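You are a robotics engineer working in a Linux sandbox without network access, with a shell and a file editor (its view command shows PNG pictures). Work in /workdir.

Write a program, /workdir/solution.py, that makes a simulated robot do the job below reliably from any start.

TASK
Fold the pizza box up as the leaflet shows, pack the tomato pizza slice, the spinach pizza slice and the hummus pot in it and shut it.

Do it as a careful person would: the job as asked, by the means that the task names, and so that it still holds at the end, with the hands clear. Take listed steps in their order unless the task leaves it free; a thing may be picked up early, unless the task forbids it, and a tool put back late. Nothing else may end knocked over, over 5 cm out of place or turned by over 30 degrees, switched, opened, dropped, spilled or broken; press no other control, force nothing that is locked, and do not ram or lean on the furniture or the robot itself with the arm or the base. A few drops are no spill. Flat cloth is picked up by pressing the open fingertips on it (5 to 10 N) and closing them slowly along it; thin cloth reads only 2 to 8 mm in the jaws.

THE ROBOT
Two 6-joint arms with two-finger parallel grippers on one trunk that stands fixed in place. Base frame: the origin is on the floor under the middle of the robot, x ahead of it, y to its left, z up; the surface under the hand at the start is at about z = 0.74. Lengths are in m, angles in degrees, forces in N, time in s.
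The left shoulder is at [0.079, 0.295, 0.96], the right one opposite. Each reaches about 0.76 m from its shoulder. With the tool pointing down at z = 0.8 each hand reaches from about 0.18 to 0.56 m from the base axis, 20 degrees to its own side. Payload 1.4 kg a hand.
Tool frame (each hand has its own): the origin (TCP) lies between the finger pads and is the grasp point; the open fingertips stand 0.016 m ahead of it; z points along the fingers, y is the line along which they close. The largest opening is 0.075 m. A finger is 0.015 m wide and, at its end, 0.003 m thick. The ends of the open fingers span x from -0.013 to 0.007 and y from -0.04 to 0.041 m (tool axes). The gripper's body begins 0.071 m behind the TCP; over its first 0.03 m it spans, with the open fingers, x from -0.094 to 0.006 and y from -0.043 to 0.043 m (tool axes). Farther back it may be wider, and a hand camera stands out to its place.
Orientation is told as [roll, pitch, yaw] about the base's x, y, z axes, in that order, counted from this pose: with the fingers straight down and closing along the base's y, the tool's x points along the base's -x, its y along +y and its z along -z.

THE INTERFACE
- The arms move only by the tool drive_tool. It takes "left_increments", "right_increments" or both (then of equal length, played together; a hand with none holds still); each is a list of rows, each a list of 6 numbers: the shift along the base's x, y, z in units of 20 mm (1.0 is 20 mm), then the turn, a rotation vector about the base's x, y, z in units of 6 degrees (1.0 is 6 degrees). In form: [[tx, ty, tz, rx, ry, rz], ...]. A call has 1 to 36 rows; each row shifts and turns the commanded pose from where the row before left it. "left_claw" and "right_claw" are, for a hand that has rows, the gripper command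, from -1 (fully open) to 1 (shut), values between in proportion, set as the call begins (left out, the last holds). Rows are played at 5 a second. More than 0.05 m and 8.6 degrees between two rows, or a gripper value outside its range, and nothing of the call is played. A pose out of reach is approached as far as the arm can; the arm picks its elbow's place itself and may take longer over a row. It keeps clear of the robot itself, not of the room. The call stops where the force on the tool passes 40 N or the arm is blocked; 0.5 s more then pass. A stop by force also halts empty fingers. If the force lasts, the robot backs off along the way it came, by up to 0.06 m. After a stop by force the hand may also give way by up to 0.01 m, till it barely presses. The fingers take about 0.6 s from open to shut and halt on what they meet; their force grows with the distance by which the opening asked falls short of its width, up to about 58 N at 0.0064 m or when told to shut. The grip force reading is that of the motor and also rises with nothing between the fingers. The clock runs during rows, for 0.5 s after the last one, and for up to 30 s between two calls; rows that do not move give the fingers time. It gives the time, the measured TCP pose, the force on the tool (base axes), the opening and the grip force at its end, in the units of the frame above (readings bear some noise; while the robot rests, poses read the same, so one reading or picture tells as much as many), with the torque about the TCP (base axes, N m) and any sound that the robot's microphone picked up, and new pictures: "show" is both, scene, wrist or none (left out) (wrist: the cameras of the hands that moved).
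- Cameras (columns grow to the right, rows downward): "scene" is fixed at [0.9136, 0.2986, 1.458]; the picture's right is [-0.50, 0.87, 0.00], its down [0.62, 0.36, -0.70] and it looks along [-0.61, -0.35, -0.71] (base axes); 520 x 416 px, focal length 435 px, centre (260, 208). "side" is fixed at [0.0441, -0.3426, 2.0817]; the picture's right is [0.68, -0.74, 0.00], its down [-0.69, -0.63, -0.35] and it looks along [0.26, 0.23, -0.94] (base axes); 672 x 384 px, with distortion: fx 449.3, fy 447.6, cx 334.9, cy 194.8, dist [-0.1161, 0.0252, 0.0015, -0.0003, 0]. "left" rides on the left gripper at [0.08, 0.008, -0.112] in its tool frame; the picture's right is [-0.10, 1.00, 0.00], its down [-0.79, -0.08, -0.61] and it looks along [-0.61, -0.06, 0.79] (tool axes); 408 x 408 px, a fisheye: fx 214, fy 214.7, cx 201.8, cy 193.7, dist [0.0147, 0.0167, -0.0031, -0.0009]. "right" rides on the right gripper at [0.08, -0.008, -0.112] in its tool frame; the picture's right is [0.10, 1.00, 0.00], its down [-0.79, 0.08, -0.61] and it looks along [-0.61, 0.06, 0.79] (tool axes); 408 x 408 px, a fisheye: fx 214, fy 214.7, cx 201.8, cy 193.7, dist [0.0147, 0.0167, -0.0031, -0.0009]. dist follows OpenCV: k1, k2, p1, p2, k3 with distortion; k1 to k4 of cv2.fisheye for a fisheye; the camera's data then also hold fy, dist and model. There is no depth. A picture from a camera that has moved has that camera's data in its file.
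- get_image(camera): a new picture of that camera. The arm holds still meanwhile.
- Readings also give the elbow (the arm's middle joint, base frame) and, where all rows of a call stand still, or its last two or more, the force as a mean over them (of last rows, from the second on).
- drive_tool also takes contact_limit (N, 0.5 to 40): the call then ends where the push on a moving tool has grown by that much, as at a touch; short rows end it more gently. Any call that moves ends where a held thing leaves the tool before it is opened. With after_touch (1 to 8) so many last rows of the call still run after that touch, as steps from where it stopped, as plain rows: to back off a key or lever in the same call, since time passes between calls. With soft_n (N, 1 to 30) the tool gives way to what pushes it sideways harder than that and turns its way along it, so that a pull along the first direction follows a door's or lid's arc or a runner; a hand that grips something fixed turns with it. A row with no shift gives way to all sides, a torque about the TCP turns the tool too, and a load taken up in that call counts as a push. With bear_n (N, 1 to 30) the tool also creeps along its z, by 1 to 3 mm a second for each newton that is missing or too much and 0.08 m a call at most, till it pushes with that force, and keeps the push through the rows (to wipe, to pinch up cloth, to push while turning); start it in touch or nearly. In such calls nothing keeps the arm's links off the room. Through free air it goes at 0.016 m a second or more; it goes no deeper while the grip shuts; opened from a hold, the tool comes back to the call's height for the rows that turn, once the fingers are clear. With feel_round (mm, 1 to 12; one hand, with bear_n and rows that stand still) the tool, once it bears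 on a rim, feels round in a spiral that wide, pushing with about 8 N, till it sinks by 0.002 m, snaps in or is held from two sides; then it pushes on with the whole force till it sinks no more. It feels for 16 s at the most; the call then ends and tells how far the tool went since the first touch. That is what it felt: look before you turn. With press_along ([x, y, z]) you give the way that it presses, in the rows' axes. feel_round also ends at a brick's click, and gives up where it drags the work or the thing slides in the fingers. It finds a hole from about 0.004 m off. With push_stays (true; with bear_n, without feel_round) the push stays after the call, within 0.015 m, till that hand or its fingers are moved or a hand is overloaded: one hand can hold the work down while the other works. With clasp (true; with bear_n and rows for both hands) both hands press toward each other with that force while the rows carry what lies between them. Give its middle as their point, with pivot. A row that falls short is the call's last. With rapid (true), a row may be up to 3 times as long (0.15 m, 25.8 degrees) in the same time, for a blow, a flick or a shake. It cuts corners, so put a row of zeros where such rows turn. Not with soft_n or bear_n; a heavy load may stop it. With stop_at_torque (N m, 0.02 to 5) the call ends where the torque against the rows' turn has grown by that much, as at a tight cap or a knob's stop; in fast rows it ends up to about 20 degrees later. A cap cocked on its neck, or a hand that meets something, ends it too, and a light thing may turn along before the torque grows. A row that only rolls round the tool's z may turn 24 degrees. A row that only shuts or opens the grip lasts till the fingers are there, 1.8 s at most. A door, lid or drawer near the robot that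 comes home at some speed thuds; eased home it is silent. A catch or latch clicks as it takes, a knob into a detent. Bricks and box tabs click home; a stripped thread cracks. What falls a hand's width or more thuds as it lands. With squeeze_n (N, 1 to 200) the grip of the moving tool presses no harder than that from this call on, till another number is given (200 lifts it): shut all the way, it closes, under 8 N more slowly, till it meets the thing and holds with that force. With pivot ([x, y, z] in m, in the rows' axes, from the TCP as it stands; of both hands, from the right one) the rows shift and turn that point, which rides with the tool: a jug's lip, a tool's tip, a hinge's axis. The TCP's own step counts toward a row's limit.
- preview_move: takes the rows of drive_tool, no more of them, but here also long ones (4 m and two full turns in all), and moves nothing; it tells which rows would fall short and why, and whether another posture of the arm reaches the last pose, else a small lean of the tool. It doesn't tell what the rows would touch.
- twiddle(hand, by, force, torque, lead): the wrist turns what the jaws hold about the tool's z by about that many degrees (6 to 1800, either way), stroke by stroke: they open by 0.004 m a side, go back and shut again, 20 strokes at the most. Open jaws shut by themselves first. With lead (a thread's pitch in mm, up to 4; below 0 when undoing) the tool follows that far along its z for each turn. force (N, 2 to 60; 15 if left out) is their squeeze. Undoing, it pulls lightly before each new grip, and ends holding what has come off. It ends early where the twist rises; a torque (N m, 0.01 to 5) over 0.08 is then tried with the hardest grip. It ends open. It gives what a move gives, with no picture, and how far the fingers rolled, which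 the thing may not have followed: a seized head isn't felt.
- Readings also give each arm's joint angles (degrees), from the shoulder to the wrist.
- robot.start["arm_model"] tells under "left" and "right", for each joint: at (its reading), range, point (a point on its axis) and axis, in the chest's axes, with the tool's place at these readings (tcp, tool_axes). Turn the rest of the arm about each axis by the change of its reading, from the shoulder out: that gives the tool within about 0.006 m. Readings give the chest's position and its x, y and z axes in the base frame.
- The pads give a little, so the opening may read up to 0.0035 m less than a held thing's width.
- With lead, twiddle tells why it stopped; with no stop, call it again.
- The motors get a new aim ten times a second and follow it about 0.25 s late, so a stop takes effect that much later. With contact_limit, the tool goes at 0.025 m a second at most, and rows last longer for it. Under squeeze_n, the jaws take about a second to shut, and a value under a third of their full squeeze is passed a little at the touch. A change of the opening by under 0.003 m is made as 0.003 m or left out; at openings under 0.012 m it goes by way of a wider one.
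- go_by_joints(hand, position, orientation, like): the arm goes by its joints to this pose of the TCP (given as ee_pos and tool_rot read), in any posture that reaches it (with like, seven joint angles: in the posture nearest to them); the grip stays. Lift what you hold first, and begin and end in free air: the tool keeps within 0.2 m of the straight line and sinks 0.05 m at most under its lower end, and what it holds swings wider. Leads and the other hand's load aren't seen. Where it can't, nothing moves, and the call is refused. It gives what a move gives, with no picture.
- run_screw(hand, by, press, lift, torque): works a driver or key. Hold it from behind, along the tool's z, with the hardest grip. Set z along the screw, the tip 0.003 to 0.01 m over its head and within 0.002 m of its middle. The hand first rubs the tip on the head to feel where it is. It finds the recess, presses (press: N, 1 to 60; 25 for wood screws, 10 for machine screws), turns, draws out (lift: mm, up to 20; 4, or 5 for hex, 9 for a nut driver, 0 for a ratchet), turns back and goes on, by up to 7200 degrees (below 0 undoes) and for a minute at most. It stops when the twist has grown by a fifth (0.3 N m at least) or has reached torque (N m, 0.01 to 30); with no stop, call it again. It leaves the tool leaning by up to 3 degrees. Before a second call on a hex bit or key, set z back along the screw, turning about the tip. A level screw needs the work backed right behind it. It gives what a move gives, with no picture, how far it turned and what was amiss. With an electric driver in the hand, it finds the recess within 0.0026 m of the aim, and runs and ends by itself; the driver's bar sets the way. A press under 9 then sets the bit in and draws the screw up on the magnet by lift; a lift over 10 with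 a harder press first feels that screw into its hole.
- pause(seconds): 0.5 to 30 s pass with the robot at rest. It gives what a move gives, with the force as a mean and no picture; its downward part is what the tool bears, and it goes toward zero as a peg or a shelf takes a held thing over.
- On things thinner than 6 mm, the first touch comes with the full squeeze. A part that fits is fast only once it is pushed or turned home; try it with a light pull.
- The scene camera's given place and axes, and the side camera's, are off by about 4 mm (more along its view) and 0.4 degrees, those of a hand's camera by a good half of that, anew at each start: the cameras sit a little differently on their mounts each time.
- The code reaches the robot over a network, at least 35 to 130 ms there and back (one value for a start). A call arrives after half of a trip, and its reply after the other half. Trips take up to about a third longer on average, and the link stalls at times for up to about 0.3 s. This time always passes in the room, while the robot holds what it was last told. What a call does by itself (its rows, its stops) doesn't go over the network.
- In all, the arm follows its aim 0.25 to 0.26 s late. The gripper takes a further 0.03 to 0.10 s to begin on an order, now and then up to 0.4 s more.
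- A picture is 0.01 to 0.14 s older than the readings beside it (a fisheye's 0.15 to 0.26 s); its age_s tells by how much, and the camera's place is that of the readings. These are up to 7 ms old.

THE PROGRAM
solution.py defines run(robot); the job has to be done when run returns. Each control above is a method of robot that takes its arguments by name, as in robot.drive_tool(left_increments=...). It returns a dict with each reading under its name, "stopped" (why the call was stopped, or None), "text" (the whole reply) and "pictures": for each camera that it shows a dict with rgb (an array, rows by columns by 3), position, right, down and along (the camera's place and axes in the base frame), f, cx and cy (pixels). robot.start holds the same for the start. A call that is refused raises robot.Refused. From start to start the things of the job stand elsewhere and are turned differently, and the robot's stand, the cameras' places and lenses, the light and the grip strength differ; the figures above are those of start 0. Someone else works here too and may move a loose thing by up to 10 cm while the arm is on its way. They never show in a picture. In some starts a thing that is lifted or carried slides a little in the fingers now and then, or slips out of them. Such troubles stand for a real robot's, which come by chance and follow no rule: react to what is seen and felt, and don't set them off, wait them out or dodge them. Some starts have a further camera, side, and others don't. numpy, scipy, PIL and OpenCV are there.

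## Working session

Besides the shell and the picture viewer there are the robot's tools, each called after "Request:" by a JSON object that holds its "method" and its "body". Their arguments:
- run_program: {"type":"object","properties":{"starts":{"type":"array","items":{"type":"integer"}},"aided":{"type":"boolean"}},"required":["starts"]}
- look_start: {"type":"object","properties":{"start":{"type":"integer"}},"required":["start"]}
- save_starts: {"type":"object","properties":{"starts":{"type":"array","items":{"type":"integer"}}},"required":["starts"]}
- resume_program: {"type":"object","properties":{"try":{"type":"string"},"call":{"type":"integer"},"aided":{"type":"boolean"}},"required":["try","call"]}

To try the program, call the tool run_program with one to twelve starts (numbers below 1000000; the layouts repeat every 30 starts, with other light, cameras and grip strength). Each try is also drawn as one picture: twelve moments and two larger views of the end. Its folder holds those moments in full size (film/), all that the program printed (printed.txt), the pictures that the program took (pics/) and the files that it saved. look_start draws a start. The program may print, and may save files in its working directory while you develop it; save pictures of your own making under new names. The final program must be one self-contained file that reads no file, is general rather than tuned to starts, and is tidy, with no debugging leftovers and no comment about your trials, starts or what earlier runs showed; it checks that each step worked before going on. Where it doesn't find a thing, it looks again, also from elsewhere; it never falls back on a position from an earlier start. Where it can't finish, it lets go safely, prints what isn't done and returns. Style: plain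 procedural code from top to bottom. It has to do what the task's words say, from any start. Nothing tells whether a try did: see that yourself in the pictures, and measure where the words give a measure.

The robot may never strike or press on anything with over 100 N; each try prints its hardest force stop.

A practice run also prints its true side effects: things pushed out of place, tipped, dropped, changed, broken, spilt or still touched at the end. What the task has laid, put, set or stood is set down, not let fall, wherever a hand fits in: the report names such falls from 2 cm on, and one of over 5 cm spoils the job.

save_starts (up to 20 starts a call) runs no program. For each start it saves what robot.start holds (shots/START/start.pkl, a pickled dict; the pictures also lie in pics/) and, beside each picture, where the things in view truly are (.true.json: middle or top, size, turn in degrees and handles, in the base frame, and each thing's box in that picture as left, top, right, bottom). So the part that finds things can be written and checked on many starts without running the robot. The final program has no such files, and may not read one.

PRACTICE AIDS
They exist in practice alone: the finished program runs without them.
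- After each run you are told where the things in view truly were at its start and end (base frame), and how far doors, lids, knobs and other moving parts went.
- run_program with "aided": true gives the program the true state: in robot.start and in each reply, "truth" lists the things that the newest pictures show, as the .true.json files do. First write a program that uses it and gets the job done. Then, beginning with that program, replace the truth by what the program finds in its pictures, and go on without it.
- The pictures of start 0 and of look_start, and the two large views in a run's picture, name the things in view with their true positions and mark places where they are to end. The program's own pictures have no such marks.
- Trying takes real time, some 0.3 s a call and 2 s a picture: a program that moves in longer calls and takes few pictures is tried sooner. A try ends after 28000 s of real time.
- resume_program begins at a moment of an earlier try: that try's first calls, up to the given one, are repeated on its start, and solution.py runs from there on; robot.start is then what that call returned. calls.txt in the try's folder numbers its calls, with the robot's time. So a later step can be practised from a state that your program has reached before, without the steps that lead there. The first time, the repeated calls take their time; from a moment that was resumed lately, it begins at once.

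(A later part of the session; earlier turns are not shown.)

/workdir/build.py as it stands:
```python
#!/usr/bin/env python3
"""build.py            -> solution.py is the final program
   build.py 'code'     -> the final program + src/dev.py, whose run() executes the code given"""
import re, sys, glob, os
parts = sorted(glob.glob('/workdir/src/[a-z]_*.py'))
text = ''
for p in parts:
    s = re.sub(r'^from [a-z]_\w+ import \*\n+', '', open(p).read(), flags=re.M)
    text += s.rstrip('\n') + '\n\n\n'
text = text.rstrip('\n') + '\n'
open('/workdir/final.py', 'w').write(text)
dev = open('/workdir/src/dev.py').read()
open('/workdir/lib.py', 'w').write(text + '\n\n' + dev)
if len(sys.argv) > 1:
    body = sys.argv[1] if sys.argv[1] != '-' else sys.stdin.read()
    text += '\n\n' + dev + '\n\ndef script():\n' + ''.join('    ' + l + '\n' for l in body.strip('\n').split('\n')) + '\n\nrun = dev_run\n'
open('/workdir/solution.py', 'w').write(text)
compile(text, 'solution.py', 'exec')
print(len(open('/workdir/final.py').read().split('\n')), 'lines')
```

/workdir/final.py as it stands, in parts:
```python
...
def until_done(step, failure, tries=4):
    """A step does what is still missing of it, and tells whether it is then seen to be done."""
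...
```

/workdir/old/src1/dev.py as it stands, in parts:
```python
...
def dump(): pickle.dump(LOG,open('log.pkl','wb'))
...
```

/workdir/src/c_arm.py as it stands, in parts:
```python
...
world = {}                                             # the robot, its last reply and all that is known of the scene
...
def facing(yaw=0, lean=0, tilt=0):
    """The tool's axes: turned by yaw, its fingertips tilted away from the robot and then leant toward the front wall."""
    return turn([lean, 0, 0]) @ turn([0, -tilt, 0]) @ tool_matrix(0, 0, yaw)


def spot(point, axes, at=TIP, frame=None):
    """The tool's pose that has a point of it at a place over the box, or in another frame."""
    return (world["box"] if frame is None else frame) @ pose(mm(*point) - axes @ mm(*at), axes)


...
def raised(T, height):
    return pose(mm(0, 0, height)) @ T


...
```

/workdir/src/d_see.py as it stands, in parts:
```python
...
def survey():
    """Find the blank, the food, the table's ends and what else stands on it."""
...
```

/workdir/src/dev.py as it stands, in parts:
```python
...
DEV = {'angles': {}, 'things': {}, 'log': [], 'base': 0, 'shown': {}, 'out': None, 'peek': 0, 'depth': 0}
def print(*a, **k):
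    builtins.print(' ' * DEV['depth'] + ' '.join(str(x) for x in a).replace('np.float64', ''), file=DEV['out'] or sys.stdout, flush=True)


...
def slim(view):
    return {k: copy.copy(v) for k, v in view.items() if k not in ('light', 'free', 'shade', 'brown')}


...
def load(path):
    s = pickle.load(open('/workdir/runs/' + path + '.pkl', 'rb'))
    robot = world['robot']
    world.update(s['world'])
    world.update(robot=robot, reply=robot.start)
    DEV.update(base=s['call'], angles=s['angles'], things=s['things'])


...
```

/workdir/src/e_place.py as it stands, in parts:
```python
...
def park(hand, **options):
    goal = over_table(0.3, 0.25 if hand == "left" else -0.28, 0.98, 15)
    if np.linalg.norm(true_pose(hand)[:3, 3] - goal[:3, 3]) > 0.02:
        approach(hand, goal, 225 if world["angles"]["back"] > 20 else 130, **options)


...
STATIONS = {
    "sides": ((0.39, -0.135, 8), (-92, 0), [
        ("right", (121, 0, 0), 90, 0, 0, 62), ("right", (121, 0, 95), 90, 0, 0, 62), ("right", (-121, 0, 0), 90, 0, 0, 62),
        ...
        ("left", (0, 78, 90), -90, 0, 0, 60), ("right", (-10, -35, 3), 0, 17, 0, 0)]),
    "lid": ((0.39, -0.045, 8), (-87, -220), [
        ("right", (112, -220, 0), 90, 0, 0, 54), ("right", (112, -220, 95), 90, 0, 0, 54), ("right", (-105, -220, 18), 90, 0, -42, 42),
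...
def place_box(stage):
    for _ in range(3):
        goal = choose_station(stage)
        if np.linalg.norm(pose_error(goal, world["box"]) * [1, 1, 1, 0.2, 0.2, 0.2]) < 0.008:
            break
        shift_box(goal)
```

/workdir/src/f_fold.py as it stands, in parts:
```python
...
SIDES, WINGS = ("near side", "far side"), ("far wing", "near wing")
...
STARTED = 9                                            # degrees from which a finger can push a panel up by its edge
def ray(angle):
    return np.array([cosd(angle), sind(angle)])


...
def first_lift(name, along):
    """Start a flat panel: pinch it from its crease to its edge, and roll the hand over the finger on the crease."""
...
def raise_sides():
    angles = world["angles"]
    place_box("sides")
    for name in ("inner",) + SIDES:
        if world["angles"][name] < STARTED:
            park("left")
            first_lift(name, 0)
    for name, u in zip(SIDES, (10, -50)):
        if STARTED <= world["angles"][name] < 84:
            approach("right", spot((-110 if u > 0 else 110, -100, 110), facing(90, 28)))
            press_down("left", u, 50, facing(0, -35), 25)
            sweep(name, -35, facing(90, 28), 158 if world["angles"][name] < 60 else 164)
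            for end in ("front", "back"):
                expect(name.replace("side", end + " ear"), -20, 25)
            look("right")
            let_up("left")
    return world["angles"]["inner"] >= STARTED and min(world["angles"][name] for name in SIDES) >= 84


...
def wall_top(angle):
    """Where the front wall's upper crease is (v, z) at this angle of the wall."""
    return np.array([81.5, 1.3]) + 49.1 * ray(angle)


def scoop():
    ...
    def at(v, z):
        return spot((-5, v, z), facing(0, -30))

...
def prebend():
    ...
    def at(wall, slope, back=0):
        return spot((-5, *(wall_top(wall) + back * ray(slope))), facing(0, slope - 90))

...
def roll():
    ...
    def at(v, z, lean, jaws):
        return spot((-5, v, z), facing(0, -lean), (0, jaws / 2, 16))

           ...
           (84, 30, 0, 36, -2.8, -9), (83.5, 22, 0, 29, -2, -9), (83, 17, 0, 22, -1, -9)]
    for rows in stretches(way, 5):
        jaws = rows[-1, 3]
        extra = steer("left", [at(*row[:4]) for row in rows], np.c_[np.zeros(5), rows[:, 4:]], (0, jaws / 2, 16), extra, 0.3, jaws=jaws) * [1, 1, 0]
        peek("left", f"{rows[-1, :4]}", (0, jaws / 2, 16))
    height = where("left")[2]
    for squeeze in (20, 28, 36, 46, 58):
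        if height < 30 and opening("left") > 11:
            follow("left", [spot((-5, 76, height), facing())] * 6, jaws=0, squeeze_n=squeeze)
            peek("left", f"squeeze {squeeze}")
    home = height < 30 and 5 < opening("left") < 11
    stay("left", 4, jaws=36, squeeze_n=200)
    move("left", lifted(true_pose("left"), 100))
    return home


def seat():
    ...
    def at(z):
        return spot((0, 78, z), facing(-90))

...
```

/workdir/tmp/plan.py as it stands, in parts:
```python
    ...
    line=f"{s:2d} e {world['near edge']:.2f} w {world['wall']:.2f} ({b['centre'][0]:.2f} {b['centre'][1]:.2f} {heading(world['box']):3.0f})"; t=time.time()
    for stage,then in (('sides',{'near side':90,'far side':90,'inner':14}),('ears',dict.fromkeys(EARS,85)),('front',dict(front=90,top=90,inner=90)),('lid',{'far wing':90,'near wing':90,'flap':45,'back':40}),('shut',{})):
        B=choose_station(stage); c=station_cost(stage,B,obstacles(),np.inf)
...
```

```bash
cd /workdir; python3 - <<'EOF'
p='src/e_place.py'; s=open(p).read()
a=s.index('    "sides": ((0.39'); b=s.index('    "lid": ((0.39')
s=s[:a]+'''    "start": ((0.38, -0.135, 8), (-92, 0), [
        ("right", (-121, 0, 0), 90, 0, 0, 62), ("right", (-110, 0, 20), 90, 0, -42, 50)]),
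    "sides": ((0.38, -0.135, 8), (-60, 50), [
        ("right", (121, 0, 0), 90, 0, 0, 62), ("right", (121, 0, 95), 90, 0, 0, 62),
        ("right", (0, 166, 0), 0, 0, 0, 62), ("right", (0, 166, 95), 0, 0, 0, 62),
        ("right", (118, -35, 0), 90, 28, 0, 75), ("right", (-118, -35, 0), 90, 28, 0, 75),
        ("left", (10, 50, 3), 0, -35, 0, 0), ("left", (-50, 50, 3), 0, -35, 0, 0)]),
    "ears": ((0.38, -0.135, 8), (-50, 0), [
        ("right", (88, 122, 31), -75, 0, 0, 50), ("right", (88, 122, 100), -75, 0, 0, 50), ("right", (100, -122, 100), 90, 0, 0, 50),
        ("right", (-92, -111, 31), -90, 0, 0, 50), ("right", (-100, 111, 100), 100, 0, 0, 50), ("right", (77, 36, 31), 72, 0, 0, 0),
        ("left", (55, 172, 3), 0, -42, 0, 0)]),
    "front": ((0.38, -0.135, 8), (-45, 80), [
        ("left", (-10, 197, 2), 0, -30, 0, 0), ("left", (-10, 131, 4), 0, 12, 15, 0), ("left", (-10, 104, 35), 0, -40, 15, 75),
        ("left", (-10, 68, 25), 0, 0, 15, 36), ("left", (-10, 78, 100), 0, 0, 15, 36), ("left", (-10, 110, 105), 0, 5, 15, 36),
        ("left", (0, 78, 90), -90, -8, 0, 60), ("right", (-10, -35, 3), 0, 17, 0, 0)]),
'''+s[b:]
s=s.replace("(0.39, -0.045, 8)","(0.38, -0.05, 6)")
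open(p,'w').write(s)
p='src/f_fold.py'; s=open(p).read()
s=s.replace('''    angles = world["angles"]
    place_box("sides")
    for name in ("inner",) + SIDES:
        if world["angles"][name] < STARTED:
            park("left")
            first_lift(name, 0)
''','''    for name, stage in (("near side", "start"), ("far side", "sides"), ("inner", "sides")):
        if world["angles"][name] < STARTED:
            place_box(stage)
            park("left")
            first_lift(name, 0)
    place_box("sides")
''')
s=s.replace("return spot((-5, v, z), facing(0, -30))","return spot((-10, v, z), facing(0, -30))")
s=s.replace("return spot((-5, *(wall_top(wall) + back * ray(slope))), facing(0, slope - 90))","return spot((-10 - 0.27 * back, *(wall_top(wall) + back * ray(slope))), facing(0, slope - 90, 15))")
s=s.replace("return spot((-5, v, z), facing(0, -lean), (0, jaws / 2, 16))","return spot((-10, v, z), facing(0, -lean, 15), (0, jaws / 2, 16))")
s=s.replace("[spot((-5, 76, height), facing())]","[spot((-10, 76, height), facing(tilt=15))]")
s=s.replace("return spot((0, 78, z), facing(-90))","return spot((0, 78, z), facing(-90, -8))")
open(p,'w').write(s)
EOF
sed -i "s/for stage,then in (('sides'/for stage,then in (('start',{}),('sides'/" tmp/plan.py; ./build.py && python3 tmp/plan.py | sed 's/ c0//g'
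```

```text
1540 lines
 0 e 0.18 w -0.54 (0.34 -0.09 -11) | 0.36 -0.14 4 | stay | stay | stay | 0.37 -0.05 2 | stay 0.3s
 1 e 0.23 w -0.59 (0.46 -0.26 -16) | 0.38 -0.16 8 | stay | 0.38 -0.17 4 | stay | 0.38 -0.06 6 | stay 0.7s
 2 e 0.28 w -0.69 (0.43 -0.16  18) | 0.39 -0.14 8 | stay | stay | stay | 0.38 -0.05 6 | stay 0.2s
 3 e 0.19 w -0.56 (0.41 -0.19  -5) | 0.37 -0.15 8 | stay | 0.36 -0.12 8 | stay | 0.38 -0.05 6 | stay 0.3s
 4 e 0.27 w -0.48 (0.49 -0.01  22) | 0.38 -0.14 8 | stay | stay | stay | 0.38 -0.05 6 | stay 0.1s
 5 e 0.19 w -0.52 (0.40 -0.10  21) | 0.38 -0.14 8 | stay | stay | stay | 0.38 -0.05 6 | stay 0.1s
 6 e 0.33 w -0.63 (0.47 -0.20 -17) | 0.44 -0.20 8 | 0.41 -0.17 8 | stay | 0.40 -0.16 8 | 0.40 -0.05 10 | 0.42 -0.05 2 4.4s
 7 e 0.27 w -0.68 (0.46 -0.17 -20) | 0.38 -0.14 8 | stay | stay | stay | 0.38 -0.05 6 | stay 0.1s
 8 e 0.27 w -0.64 (0.42 -0.11  20) | 0.38 -0.14 8 | stay | stay c3 | stay | 0.38 -0.05 6 | stay 0.1s
 9 e 0.28 w -0.68 (0.45 -0.18 -11) | 0.38 -0.16 12 | stay | 0.37 -0.20 8 | 0.39 -0.16 12 | 0.37 -0.06 6 | stay 2.6s
10 e 0.33 w -0.45 (0.50 -0.06   5) | 0.43 -0.11 -16 c1 | 0.40 -0.11 4 c16 | stay c1 | stay | 0.39 -0.01 10 | 0.41 -0.05 2 18.0s
11 e 0.23 w -0.57 (0.37 -0.18   9) | 0.37 -0.14 4 | stay | stay | stay | 0.37 -0.05 6 | stay 0.2s
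12 e 0.23 w -0.52 (0.51 -0.16 -21) | 0.38 -0.14 8 | stay | 0.38 -0.15 8 | stay | 0.38 -0.05 6 | stay 0.2s
13 e 0.33 w -0.63 (0.49 -0.26   9) | 0.43 -0.20 16 | stay | 0.40 -0.14 8 | stay | 0.39 -0.05 10 | 0.41 -0.12 -2 c2 8.1s
14 e 0.23 w -0.59 (0.43 -0.14 -39) | 0.38 -0.14 8 | stay | stay c1 | stay | 0.38 -0.05 6 | stay 0.2s
15 e 0.18 w -0.53 (0.36 -0.05  15) | 0.38 -0.14 8 | stay | stay | stay | 0.38 -0.05 6 | stay 0.2s
16 e 0.23 w -0.58 (0.47 -0.19  -8) | 0.39 -0.18 8 | stay | 0.40 -0.20 0 | 0.38 -0.18 8 | 0.38 -0.09 6 | stay 2.9s
17 e 0.23 w -0.58 (0.40 -0.16   9) | 0.38 -0.14 8 | stay | stay c1 | stay | 0.38 -0.05 6 | stay 0.1s
18 e 0.28 w -0.58 (0.46 -0.08 -11) | 0.39 -0.14 8 | stay | stay | stay | 0.38 -0.05 6 | stay 0.2s
19 e 0.33 w -0.62 (0.50 -0.17   0) | 0.44 -0.21 12 | 0.41 -0.22 12 c1 | stay c1 | 0.42 -0.15 20 c41 | 0.39 -0.11 10 | 0.42 -0.11 -2 26.6s
20 e 0.28 w -0.53 (0.45 -0.10   7) | 0.39 -0.14 8 | stay | stay | stay | 0.38 -0.05 6 | stay 0.1s
21 e 0.19 w -0.58 (0.34 -0.12 -14) | 0.36 -0.14 4 | stay | stay c3 | stay | 0.37 -0.05 2 | stay 0.3s
22 e 0.23 w -0.48 (0.41 0.02  -7) | 0.38 -0.14 8 | stay | stay | stay | 0.38 -0.05 6 | stay 0.1s
23 e 0.27 w -0.63 (0.43 -0.20 -24) | 0.38 -0.17 8 | 0.39 -0.18 8 | 0.39 -0.17 4 | 0.37 -0.18 12 | 0.38 -0.08 6 | stay 1.4s
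24 e 0.32 w -0.60 (0.51 -0.15 -27) | 0.42 -0.15 8 | 0.40 -0.16 8 | stay | 0.39 -0.15 12 | 0.38 -0.05 10 | 0.40 -0.04 6 1.1s
25 e 0.27 w -0.63 (0.48 -0.19  -1) | 0.38 -0.15 8 | 0.38 -0.16 8 | 0.36 -0.17 12 | 0.39 -0.17 8 | 0.38 -0.05 6 | stay 1.2s
26 e 0.23 w -0.57 (0.43 -0.17 -24) | 0.38 -0.15 8 | stay | 0.37 -0.14 8 | stay | 0.38 -0.06 6 | stay 0.2s
27 e 0.23 w -0.57 (0.47 -0.19  -4) | 0.38 -0.17 8 | 0.38 -0.18 8 | stay | stay | 0.38 -0.08 6 | stay 0.7s
28 e 0.23 w -0.57 (0.39 -0.12   4) | 0.37 -0.14 4 | stay | stay | stay | 0.38 -0.05 2 | stay 0.2s
29 e 0.28 w -0.58 (0.45 -0.12 -24) | 0.39 -0.14 8 | stay | stay | 0.39 -0.15 8 | 0.38 -0.05 6 | stay 0.2s
```

```bash
cd /workdir; ./build.py - <<'EOF'
DEV['peek'] = 1
views = survey()
pickle.dump(dict(views=[slim(v) for v in views], things=DEV['things'], world={k: v for k, v in world.items() if k != 'robot'}), open('survey.pkl', 'wb'))
for step in (raise_sides, fold_ears, fold_front, raise_lid_parts, stand_back):
    until_done(step, step.__name__, 2)
EOF
cat > tmp/o.sh <<'EOF'
#!/bin/bash
# o.sh RUN_START [from] [to] [width]
d=$(ls -d /workdir/runs/*$1 | tail -1); sed -n "${2:-1},${3:-400}p" $d/out.txt | sed -E -e 's/ +/ /g' -e 's/\[ /[/g' -e 's/ \]/]/g' -e 's/\. / /g' -e 's/\.\]/]/g' -e 's/ box \[[^]]*\] -?[0-9]+//' | cut -c1-${4:-170}
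EOF
chmod +x tmp/o.sh
```

```text
1540 lines
```

Request:
{"method": "run_program", "body": {"starts": [7,14], "aided": true}}

```text
start 7: the program ran to its end; ended at 673 s after 456 calls; force stops 1, the hardest at 40 N; side effects: none; picture: runs/067_start7/film.png
truly, at the start (base frame, m): pizza box middle [0.459, -0.171, 0.741], turned 160.0 degrees; tomato pizza slice middle [0.36, 0.145, 0.748], turned -29.0 degrees; pizza box inside top [0.458, -0.173, 0.743], turned 160.0 degrees; spinach pizza slice middle [0.687, 0.049, 0.748], turned 29.0 degrees; hummus pot middle [0.591, 0.056, 0.75], turned -96.0 degrees; burner body middle [0.513, 0.48, 0.788], turned -90.0 degrees; pizza box right side middle [0.349, -0.132, 0.741], turned to 0.0 degrees (shut 90.0, open 0.0); small flame crown middle [0.348, 0.312, 0.75], turned -90.0 degrees; pizza box right back ear middle [0.314, -0.232, 0.741], turned to 0.0 degrees (shut 90.0, open 0.0); pizza box right front ear middle [0.385, -0.031, 0.741], turned to -0.0 degrees (shut 90.0, open 0.0); enamel ring middle [0.458, 0.277, 0.747], turned -90.0 degrees; pizza box back wall middle [0.423, -0.271, 0.741], turned to -0.0 degrees (shut 90.0, open 0.0); small enamel disc middle [0.348, 0.24, 0.747], turned -90.0 degrees; pizza box right lid wing middle [0.288, -0.334, 0.741], turned to 0.0 degrees (shut 90.0, open 0.0); pizza box front wall middle [0.494, -0.071, 0.741], turned to -0.0 degrees (shut 90.0, open 0.0); pizza box wall top middle [0.504, -0.045, 0.741], turned to -0.0 degrees (shut 90.0, open 0.0)
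truly, at the end (base frame, m): pizza box middle [0.376, -0.14, 0.741], turned 174.0 degrees; tomato pizza slice middle [0.36, 0.145, 0.748], turned -29.0 degrees; pizza box inside top [0.376, -0.141, 0.743], turned 174.0 degrees; spinach pizza slice middle [0.687, 0.049, 0.748], turned 29.0 degrees; hummus pot middle [0.591, 0.056, 0.75], turned -96.0 degrees; pizza box left side middle [0.467, -0.149, 0.766], turned to 91.6 degrees (shut 90.0, open 0.0); pizza box left back ear middle [0.471, -0.251, 0.766], turned to -32.1 degrees (shut 90.0, open 0.0); pizza box right front ear middle [0.273, -0.021, 0.75], turned to -0.0 degrees (shut 90.0, open 0.0); pizza box front wall middle [0.387, -0.034, 0.742], turned to 0.0 degrees (shut 90.0, open 0.0); pizza box right side middle [0.262, -0.128, 0.75], turned to 20.2 degrees (shut 90.0, open 0.0); pizza box wall top middle [0.39, -0.006, 0.742], turned to 0.2 degrees (shut 90.0, open 0.0); pizza box back wall middle [0.366, -0.245, 0.742], turned to 0.1 degrees (shut 90.0, open 0.0); pizza box inner wall middle [0.393, 0.021, 0.746], turned to 11.3 degrees (shut 90.0, open 0.0); pizza box left front ear middle [0.493, -0.048, 0.766], turned to -32.1 degrees (shut 90.0, open 0.0); pizza box right back ear middle [0.252, -0.233, 0.75], turned to 0.1 degrees (shut 90.0, open 0.0); pizza box left lid wing middle [0.46, -0.36, 0.742], turned to 0.0 degrees (shut 90.0, open 0.0)
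truly, parts that move: pizza box right side turns from 90 (shut) to 0 (open) degrees: 0 at the start, 0 to 42.4 on the way, 20.2 at the end; pizza box right back ear turns from 90 (shut) to 0 (open) degrees: 0 at the start, 0 to 0.2 on the way, 0.1 at the end; pizza box right front ear turns from 90 (shut) to 0 (open) degrees: -0 at the start, -0 to -0 on the way, -0 at the end; pizza box back wall turns from 90 (shut) to 0 (open) degrees: -0 at the start, -0 to 0.1 on the way, 0.1 at the end; pizza box right lid wing turns from 90 (shut) to 0 (open) degrees: 0 at the start, 0 to 0 on the way, -0 at the end; pizza box front wall turns from 90 (shut) to 0 (open) degrees: -0 at the start, -0.3 to 0.1 on the way, 0 at the end; pizza box wall top turns from 90 (shut) to 0 (open) degrees: -0 at the start, -0.6 to 9.6 on the way, 0.2 at the end; pizza box lid turns from 90 (shut) to 0 (open) degrees: 0 at the start, -0.2 to 0 on the way, -0.1 at the end

start 14: the program ran to its end; ended at 115 s after 68 calls; force stops 0; side effects: none; picture: runs/067_start14/film.png
truly, at the start (base frame, m): pizza box middle [0.429, -0.143, 0.741], turned 141.0 degrees; tomato pizza slice middle [0.331, 0.203, 0.748], turned 167.0 degrees; pizza box inside top [0.428, -0.145, 0.743], turned 141.0 degrees; spinach pizza slice middle [0.458, 0.129, 0.748], turned -101.0 degrees; hummus pot middle [0.589, 0.051, 0.75], turned 6.0 degrees; pizza box right back ear middle [0.272, -0.153, 0.741], turned to 0.0 degrees (shut 90.0, open 0.0); pan support middle [0.409, 0.244, 0.781], turned 90.0 degrees; pizza box back wall middle [0.363, -0.226, 0.741], turned to -0.0 degrees (shut 90.0, open 0.0); pizza box right front ear middle [0.406, 0.013, 0.741], turned to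 -0.0 degrees (shut 90.0, open 0.0); pizza box right lid wing middle [0.215, -0.241, 0.741], turned to 0.0 degrees (shut 90.0, open 0.0); pizza box right side middle [0.338, -0.071, 0.741], turned to 0.0 degrees (shut 90.0, open 0.0); pan support middle [0.453, 0.244, 0.781], turned 90.0 degrees; pizza box lid middle [0.299, -0.305, 0.741], turned to 0.0 degrees (shut 90.0, open 0.0); pan support middle [0.497, 0.244, 0.781], turned 90.0 degrees; drying block middle [0.475, 0.258, 0.752], turned -90.0 degrees; pizza box left back ear middle [0.453, -0.298, 0.741], turned to 0.0 degrees (shut 90.0, open 0.0)
truly, at the end (base frame, m): pizza box middle [0.426, -0.157, 0.741], turned 142.0 degrees; tomato pizza slice middle [0.331, 0.203, 0.748], turned 167.0 degrees; pizza box inside top [0.425, -0.158, 0.743], turned 142.0 degrees; spinach pizza slice middle [0.458, 0.129, 0.748], turned -101.0 degrees; hummus pot middle [0.589, 0.051, 0.75], turned 6.0 degrees; pizza box lid middle [0.298, -0.32, 0.742], turned to -0.0 degrees (shut 90.0, open 0.0); pizza box back wall middle [0.361, -0.24, 0.742], turned to 0.0 degrees (shut 90.0, open 0.0); pizza box right lid wing middle [0.213, -0.257, 0.742], turned to 0.0 degrees (shut 90.0, open 0.0); pan support middle [0.409, 0.244, 0.781], turned 90.0 degrees; pizza box right back ear middle [0.27, -0.168, 0.742], turned to 0.1 degrees (shut 90.0, open 0.0); pizza box left lid wing middle [0.38, -0.388, 0.742], turned to 0.0 degrees (shut 90.0, open 0.0); pizza box lid flap middle [0.239, -0.396, 0.741], turned to 0.0 degrees (shut 90.0, open 0.0); pan support middle [0.453, 0.244, 0.781], turned 90.0 degrees; pizza box left back ear middle [0.452, -0.311, 0.742], turned to 0.1 degrees (shut 90.0, open 0.0); pizza box right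 front ear middle [0.401, 0.0, 0.742], turned to -0.0 degrees (shut 90.0, open 0.0); pan support middle [0.497, 0.244, 0.781], turned 90.0 degrees
truly, parts that move: pizza box right back ear turns from 90 (shut) to 0 (open) degrees: 0 at the start, 0 to 0.1 on the way, 0.1 at the end; pizza box back wall turns from 90 (shut) to 0 (open) degrees: -0 at the start, -0 to -0 on the way, 0 at the end; pizza box right front ear turns from 90 (shut) to 0 (open) degrees: -0 at the start, -0 to -0 on the way, -0 at the end; pizza box right lid wing turns from 90 (shut) to 0 (open) degrees: 0 at the start, 0 to 0 on the way, 0 at the end; pizza box right side turns from 90 (shut) to 0 (open) degrees: 0 at the start, 0 to 0.1 on the way, 0.1 at the end; pizza box lid turns from 90 (shut) to 0 (open) degrees: 0 at the start, 0 to 0 on the way, -0 at the end; pizza box left back ear turns from 90 (shut) to 0 (open) degrees: 0 at the start, 0 to 0.1 on the way, 0.1 at the end; pizza box lid flap turns from 90 (shut) to 0 (open) degrees: 0 at the start, 0 to 0 on the way, 0 at the end
```

```bash
cd /workdir; tmp/o.sh _start7
```

```text
> survey 
 look#0 left 0.73 corr [-1 -4 0] err [4 4] 0.4 
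 look#1 left 0.81 corr [0 1 1] err [4 4] 0.4 
saved 01_survey at call 10 t 13.1
> raise_sides 
 > shift_box 
 > press_down right 0 -25 8
 look#2 right 0.70 corr [-0 -1 -6] err [5 6] 0.3 
 look#3 right 0.68 corr [-0 -2 1] err [6 3] 0.0 
 > shift_box 
 > press_down right 0 -25 8
 look#4 right 0.70 corr [-0 1 -0] err [6 3] -0.1 
 look#5 right 0.67 corr [0 -2 -0] err [5 2] -0.1 
 > shift_box 
 > press_down right 0 -25 8
 look#6 right 0.69 corr [-0 1 -0] err [5 2] -0.2 
 look#7 right 0.67 corr [-0 -1 0] err [6 2] 0.5 
 > first_lift near side 0
 look#8 right 0.60 corr [1 2 0] err [5 1] 0.5 
 > shift_box 
 > press_down right 0 -25 8
 look#9 right 0.71 corr [-0 -0 -1] err [5 3] 0.4 {ns: 16} 
 look#10 right 0.66 corr [1 -0 0] err [5 2] 0.4 
 > shift_box 
 > press_down right 0 -25 8
 look#11 right 0.70 corr [-0 1 -0] err [5 2] 0.3 
 look#12 right 0.67 corr [0 -1 0] err [5 2] 0.0 
 > shift_box 
 > press_down right 0 -25 8
 look#13 right 0.69 corr [-0 1 0] err [5 2] -0.0 
 look#14 right 0.67 corr [0 -1 0] err [5 3] 0.4 
 > first_lift far side 0
 look#15 right 0.64 corr [-3 0 -4] err [6 3] 0.5 
 > shift_box 
 > press_down right 0 -25 8
 look#16 right 0.72 corr [4 1 4] err [5 2] -0.5 {fs: 14} 
 look#17 right 0.65 corr [0 0 -0] err [6 1] -0.2 
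 > shift_box 
 > press_down right 0 -25 8
 look#18 right 0.69 corr [-1 1 0] err [6 1] -0.3 
 look#19 right 0.65 corr [1 -1 -0] err [5 2] -0.0 
 > shift_box 
 > press_down right 0 -25 8
 look#20 right 0.69 corr [-0 1 0] err [5 1] -0.1 
 look#21 right 0.65 corr [1 -1 -0] err [6 2] 0.2 
 > first_lift inner 0
 STOPPED stopped in row 17 (right hand): the force on the tool passed its limit at 40 N (the readin
 ! Halted stopped in row 17 (right hand): the force on the tool passed its limit at 40 N (the readings are from after the stop); the commanded pose is now the measured on
 ! Halted stopped in row 17 (right hand): the force on the tool passed its limit at 40 N (the readings are from after the stop); the commanded pose is now the measured on
> clear_hands 
look#22 left,right,scene,side 0.69 corr [2 1 -1] [-2 0 4] err [5 1] 0.5 
> raise_sides 
 > shift_box 
 > press_down right 0 -25 8
 look#23 right 0.68 corr [-0 -1 -5] err [6 2] 0.6 
 look#24 right 0.66 corr [0 -0 -1] err [6 2] 0.3 
 > shift_box 
 > press_down right 0 -25 8
 look#25 right 0.68 corr [-1 1 1] err [6 1] 0.3 
 look#26 right 0.66 corr [0 -1 -1] err [6 2] -0.6 
 > shift_box 
 > press_down right 0 -25 8
 look#27 right 0.69 corr [-0 1 0] err [6 2] -0.6 
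 look#28 right 0.65 corr [1 -1 -1] err [6 1] -0.6 
 > first_lift inner 0
 look#29 right 0.66 corr [-2 -2 -2] err [6 2] -0.6 
 > shift_box 
 > press_down right 0 -25 8
 look#30 right 0.71 corr [3 3 2] err [6 4] -0.3 {inner: 11} 
 look#31 right 0.66 corr [-0 -2 -0] err [6 2] -0.4 
 > shift_box 
 > press_down right 0 -25 8
 look#32 right 0.71 corr [-0 1 0] err [6 1] -0.5 
 look#33 right 0.66 corr [0 -0 -0] err [6 2] 0.1 
 > shift_box 
 > press_down right 0 -25 8
 look#34 right 0.71 corr [0 0 0] err [7 1] 0.0 
 look#35 right 0.66 corr [0 -1 -0] err [7 2] 0.1 
 > press_down left 10 50 25
 look#36 left 0.64 corr [-1 2 0] err [5 3] 0.3 
 > sweep near side -35 158
 look#37 right 0.67 corr [0 2 4] err [6 3] 0.3 
 23 x 0.0 r at [-134 -37.9 6.7] F [3.8 0 -0.4] w 75.0 {ns: 24}
 26 x 0.4 r at [-133 -38.1 9.2] F [3.8 0 -0] w 75.0 {ns: 28}
 27 x 0.8 r at [-132.7 -38 10.2] F [4 0 0.4] w 75.0 
 32 x 1.0 r at [-130.4 -38 13.6] F [4.3 0 0.8] w 75.0 {ns: 34}
 34 x 1.3 r at [-129.6 -38.2 15.5] F [4.5 0 1] w 75.0 {ns: 36}
 35 x 1.7 r at [-129 -38.3 16] F [4.7 0 1.1] w 75.0 
 37 x 2.1 r at [-128.1 -38.5 17.1] F [5.1 -0 1.3] w 75.0 {ns: 38}
 39 x 2.4 r at [-126.9 -39.2 18] F [5.3 -0 1.4] w 75.0 
 40 x 2.7 r at [-126.1 -39 18.8] F [5.6 -0 1.4] w 75.0 {ns: 41}
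 42 x 3.0 r at [-124.9 -39.4 19.6] F [5.9 -0 1.5] w 75.0 
 look#38 right 0.66 corr [-1 -0 0] err [4 3] -0.6 {ns: 20} OFF {nbe: 9/0}
 > press_down left -50 50 25
 look#39 left 0.67 corr [-0 1 -1] err [5 2] 0.1 OFF {nbe: 7/0}
 > sweep far side -35 158
 look#40 right 0.63 corr [0 -1 -9] err [7 3] 0.3 OFF {nbe: 7/0}
 20 x 0.0 r at [134.9 -40.5 7.4] F [-3.8 -0 0] w 75.0 {fs: 22}
 21 x 0.5 r at [134.1 -40.7 8.6] F [-3.8 -0 0.5] w 75.0 
 23 x 0.8 r at [133.2 -40.8 10.2] F [-4 0 0.9] w 75.0 {fs: 26}
 27 x 1.1 r at [131.8 -40.9 12.5] F [-4.3 0 1.3] w 75.0 {fs: 29}
 31 x 1.3 r at [130 -41.3 15.3] F [-4.5 0 1.3] w 75.0 {fs: 33}
 33 x 1.7 r at [129.1 -41.5 16.7] F [-4.7 0 1.4] w 75.0 {fs: 35}
 36 x 1.9 r at [127.2 -41.8 18.7] F [-5 0 1.5] w 75.0 {fs: 38}
 40 x 2.1 r at [125.2 -42.4 21] F [-5.2 -0 1.3] w 75.0 {fs: 41}
 45 x 2.3 r at [122.4 -42.8 23.7] F [-5.5 0 1.1] w 75.0 {fs: 45}
 49 x 2.4 r at [120 -43.1 25.7] F [-5.7 0 0.7] w 75.0 {fs: 49}
 55 x 2.5 r at [116.1 -43.2 28.6] F [-5.9 -0 0.3] w 75.0 {fs: 54}
 77 x 1.6 r at [100.8 -43.2 36.5] F [-5.3 0 0.8] w 75.0 {fs: 75}
 96 x 0.9 r at [86.9 -43.4 38.3] F [-4.4 0 0] w 75.0 {fs: 92}
 115 x 0.2 r at [74.4 -43.5 36] F [-4.3 0 -1.8] w 75.0 {fs: 111}
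 140 x -0.8 r at [62 -42.8 26.2] F [-2.8 0 -2.7] w 75.0 {fs: 135}
 145 x -0.5 r at [60.2 -42.6 23] F [-3 -0 -6.4] w 75.0 {fs: 140, fbe: -11, ffe: -11}
 146 x -0.2 r at [59.8 -42.5 22.5] F [-2.9 0 -6.8] w 75.0 {fbe: -14, ffe: -14}
 147 x 0.1 r at [59.7 -42.5 22.3] F [-3 -0 -7.1] w 75.0 
 147 x 0.4 r at [59.6 -42.6 22.2] F [-3.1 0 -7.4] w 75.0 {fs: 142, fbe: -16, ffe: -16}
 148 x 0.7 r at [59.4 -42.6 21.9] F [-3.3 -0 -7.7] w 75.0 {fbe: -18, ffe: -18}
 148 x 0.9 r at [59 -42.6 21.4] F [-3.3 0 -7.9] w 75.0 {fbe: -21, ffe: -21}
 150 x 1.1 r at [58.6 -42.8 20.9] F [-3.4 0 -8.2] w 75.0 {fs: 144, fbe: -23, ffe: -23}
 150 x 1.2 r at [58.5 -42.7 20.6] F [-3.4 0 -8.3] w 75.0 
 151 x 1.4 r at [58.4 -42.9 20.2] F [-3.4 0 -8.5] w 75.0 {fbe: -26, ffe: -26}
 151 x 1.5 r at [58.1 -42.8 19.8] F [-3.5 0 -8.6] w 75.0 {fs: 147}
 151 x 1.6 r at [58 -42.5 20] F [-3.4 -0 -8.7] w 75.0 
 151 x 1.7 r at [58 -42.5 20] F [-3.5 0 -8.8] w 75.0 
 151 x 1.8 r at [58.1 -42.5 20] F [-3.6 0 -8.9] w 75.0 {fbe: -29, ffe: -29}
 151 x 1.9 r at [58 -42.5 19.9] F [-3.6 -0 -9] w 75.0 
 151 x 2.0 r at [58 -42.3 19.8] F [-3.6 -0 -9.1] w 75.0 
 152 x 2.1 r at [57.8 -42.4 19.7] F [-3.7 0 -9.2] w 75.0 {fbe: -31, ffe: -31}
 152 x 2.1 r at [57.7 -42.3 19.4] F [-3.6 -0 -9.3] w 75.0 {fbe: -33, ffe: -34}
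 153 x 2.2 r at [57.4 -42.4 18.9] F [-3.6 -0 -9.4] w 75.0 {fs: 149, fbe: -37, ffe: -37}
 155 x 2.2 r at [57 -42.8 18.1] F [-3.4 -0 -9.5] w 75.0 {fs: 151, fbe: -44, ffe: -45}
 160 x 1.9 r at [55.1 -42.6 15] F [-3.2 -0 -9.6] w 75.0 {fs: 158, fbe: -66, ffe: -66}
 look#41 right 0.66 corr [1 1 1] err [9 4] 1.0 {fs: 92, fbe: -32, ffe: -32} OFF {nbe: 7/0}
saved 02_raise_sides at call 456 t 672.5
Traceback (most recent call last):
 File "solution.py", line 1701, in dev_run
 script()
 ~~~~~~^^
 File "solution.py", line 1714, in script
 until_done(step, step.__name__, 2)
 ~~~~~~~~~~^^^^^^^^^^^^^^^^^^^^^^^^
 File "solution.py", line 1539, in until_done
 raise NotDone(failure)
<run_path>.NotDone: raise_sides

end: call 456 t 672.5 real 444 s cpu 35 s
```

```bash
cd /workdir; head -30 runs/067_start14/out.txt | cut -c1-200; grep -o 'look#[0-9]* .*box \[[^]]*\] -\?[0-9]*' runs/067_start7/out.txt | sed 's/ .*box//' | head -20 | tr '\n' ';'; python3 - <<'EOF'
import pickle,numpy as np
np.set_printoptions(precision=2,suppress=True)
for f in ('067_start7/01_survey','067_start7/02_raise_sides'):
    w=pickle.load(open(f'/workdir/runs/{f}.pkl','rb'))['world']
    for h in ('left','right'): print(h,w[h]['lag'].tolist() and w[h]['lag'].ravel(), w[h]['offset'])
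w=pickle.load(open('/workdir/runs/062_start28/raised.pkl','rb'))
for h in ('left','right'): print(h,w[h]['lag'].ravel(), w[h]['offset'])
EOF
```

```text
> survey 
 look#0 left 0.75 corr [-0. -1.  1.] box [0.429, -0.143] -39 err [-6. -0.] -0.2  
 look#1 left 0.71 corr [-1. -2. -2.] box [0.429, -0.143] -39 err [-7.  2.] -0.5  
saved 01_survey at call 10 t 11.2
> raise_sides 
 > shift_box 
  > press_down right 0 -25 8
   look#2 right 0.70 corr [ 1. -2.  2.] box [0.429, -0.143] -39 err [-9.  1.] -0.4  
  ! Halted the box has been moved
 ! Halted the box has been moved
> clear_hands 
look#3 left,right,scene,side 0.83 corr [ 0. -0.  1.] [-1.  1. -1.] box [0.426, -0.156] -38 err [-5. -0.] -0.4  
> raise_sides 
 > shift_box 
  > press_down right 0 -25 8
   look#4 right 0.72 corr [ 1. -2.  3.] box [0.426, -0.156] -38 err [-7.  0.] -0.5  
  ! Halted the box has been moved
 ! Halted the box has been moved
> clear_hands 
look#5 left,right,scene,side 0.84 corr [-1. -0. -0.] [-0.  2. -1.] box [0.426, -0.157] -38 err [-5.  0.] -0.4  
Traceback (most recent call last):
  File "solution.py", line 1701, in dev_run
    script()
    ~~~~~~^^
  File "solution.py", line 1714, in script
    until_done(step, step.__name__, 2)
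    ~~~~~~~~~~^^^^^^^^^^^^^^^^^^^^^^^^
  File "solution.py", line 1539, in until_done
    raise NotDone(failure)
<run_path>.NotDone: raise_sides
look#0 [0.459, -0.171] -20;look#1 [0.459, -0.171] -20;look#2 [0.459, -0.171] -20;look#3 [0.412, -0.148] -14;look#4 [0.412, -0.148] -14;look#5 [0.404, -0.141] -11;look#6 [0.404, -0.141] -11;look#7 [0.401, -0.14] -11;look#8 [0.401, -0.14] -11;look#9 [0.401, -0.141] -11;look#10 [0.392, -0.138] -9;look#11 [0.392, -0.138] -9;look#12 [0.39, -0.138] -8;look#13 [0.39, -0.138] -8;look#14 [0.389, -0.138] -8;look#15 [0.389, -0.138] -8;look#16 [0.388, -0.138] -7;look#17 [0.386, -0.137] -7;look#18 [0.386, -0.137] -7;look#19 [0.386, -0.137] -7;left [ 0.35  0.79  0.45  0.43  0.72  0.55 -0.37 -1.15 -0.78 -0.6  -0.8  -0.6 ] [-0.59  0.76 -1.03  1.12  0.44  1.37]
right [ 0.33  1.05  0.45  0.55  0.75  0.45 -0.37 -1.15 -0.9  -0.47 -0.8  -0.6 ] [ 1.17 -1.87  0.93 -2.28  0.48  0.83]
left [ 0.38  1.04  0.56  0.9   0.7   0.66 -0.37 -1.25 -1.2  -0.79 -0.59 -0.55] [-0.92  1.45 -1.79  2.25  0.87  0.75]
right [ 0.25  0.61  0.14  0.09  0.69  0.51 -0.39 -1.7  -0.4  -1.33 -0.7  -0.84] [ 0.91 -1.59  1.91 -3.88  0.6  -0.18]
left [ 0.37  1.53  0.29  0.93  0.72  0.53 -0.42 -1.42 -1.25 -0.66 -0.78 -0.56] [-0.3  -1.07  1.41  0.51  1.14 -1.74]
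right [ 0.44  0.78  0.81  0.73  0.63  0.75 -0.46 -1.32 -0.89 -0.94 -0.85 -0.49] [ 0.43 -2.5   2.19 -2.28 -0.16  1.74]
```

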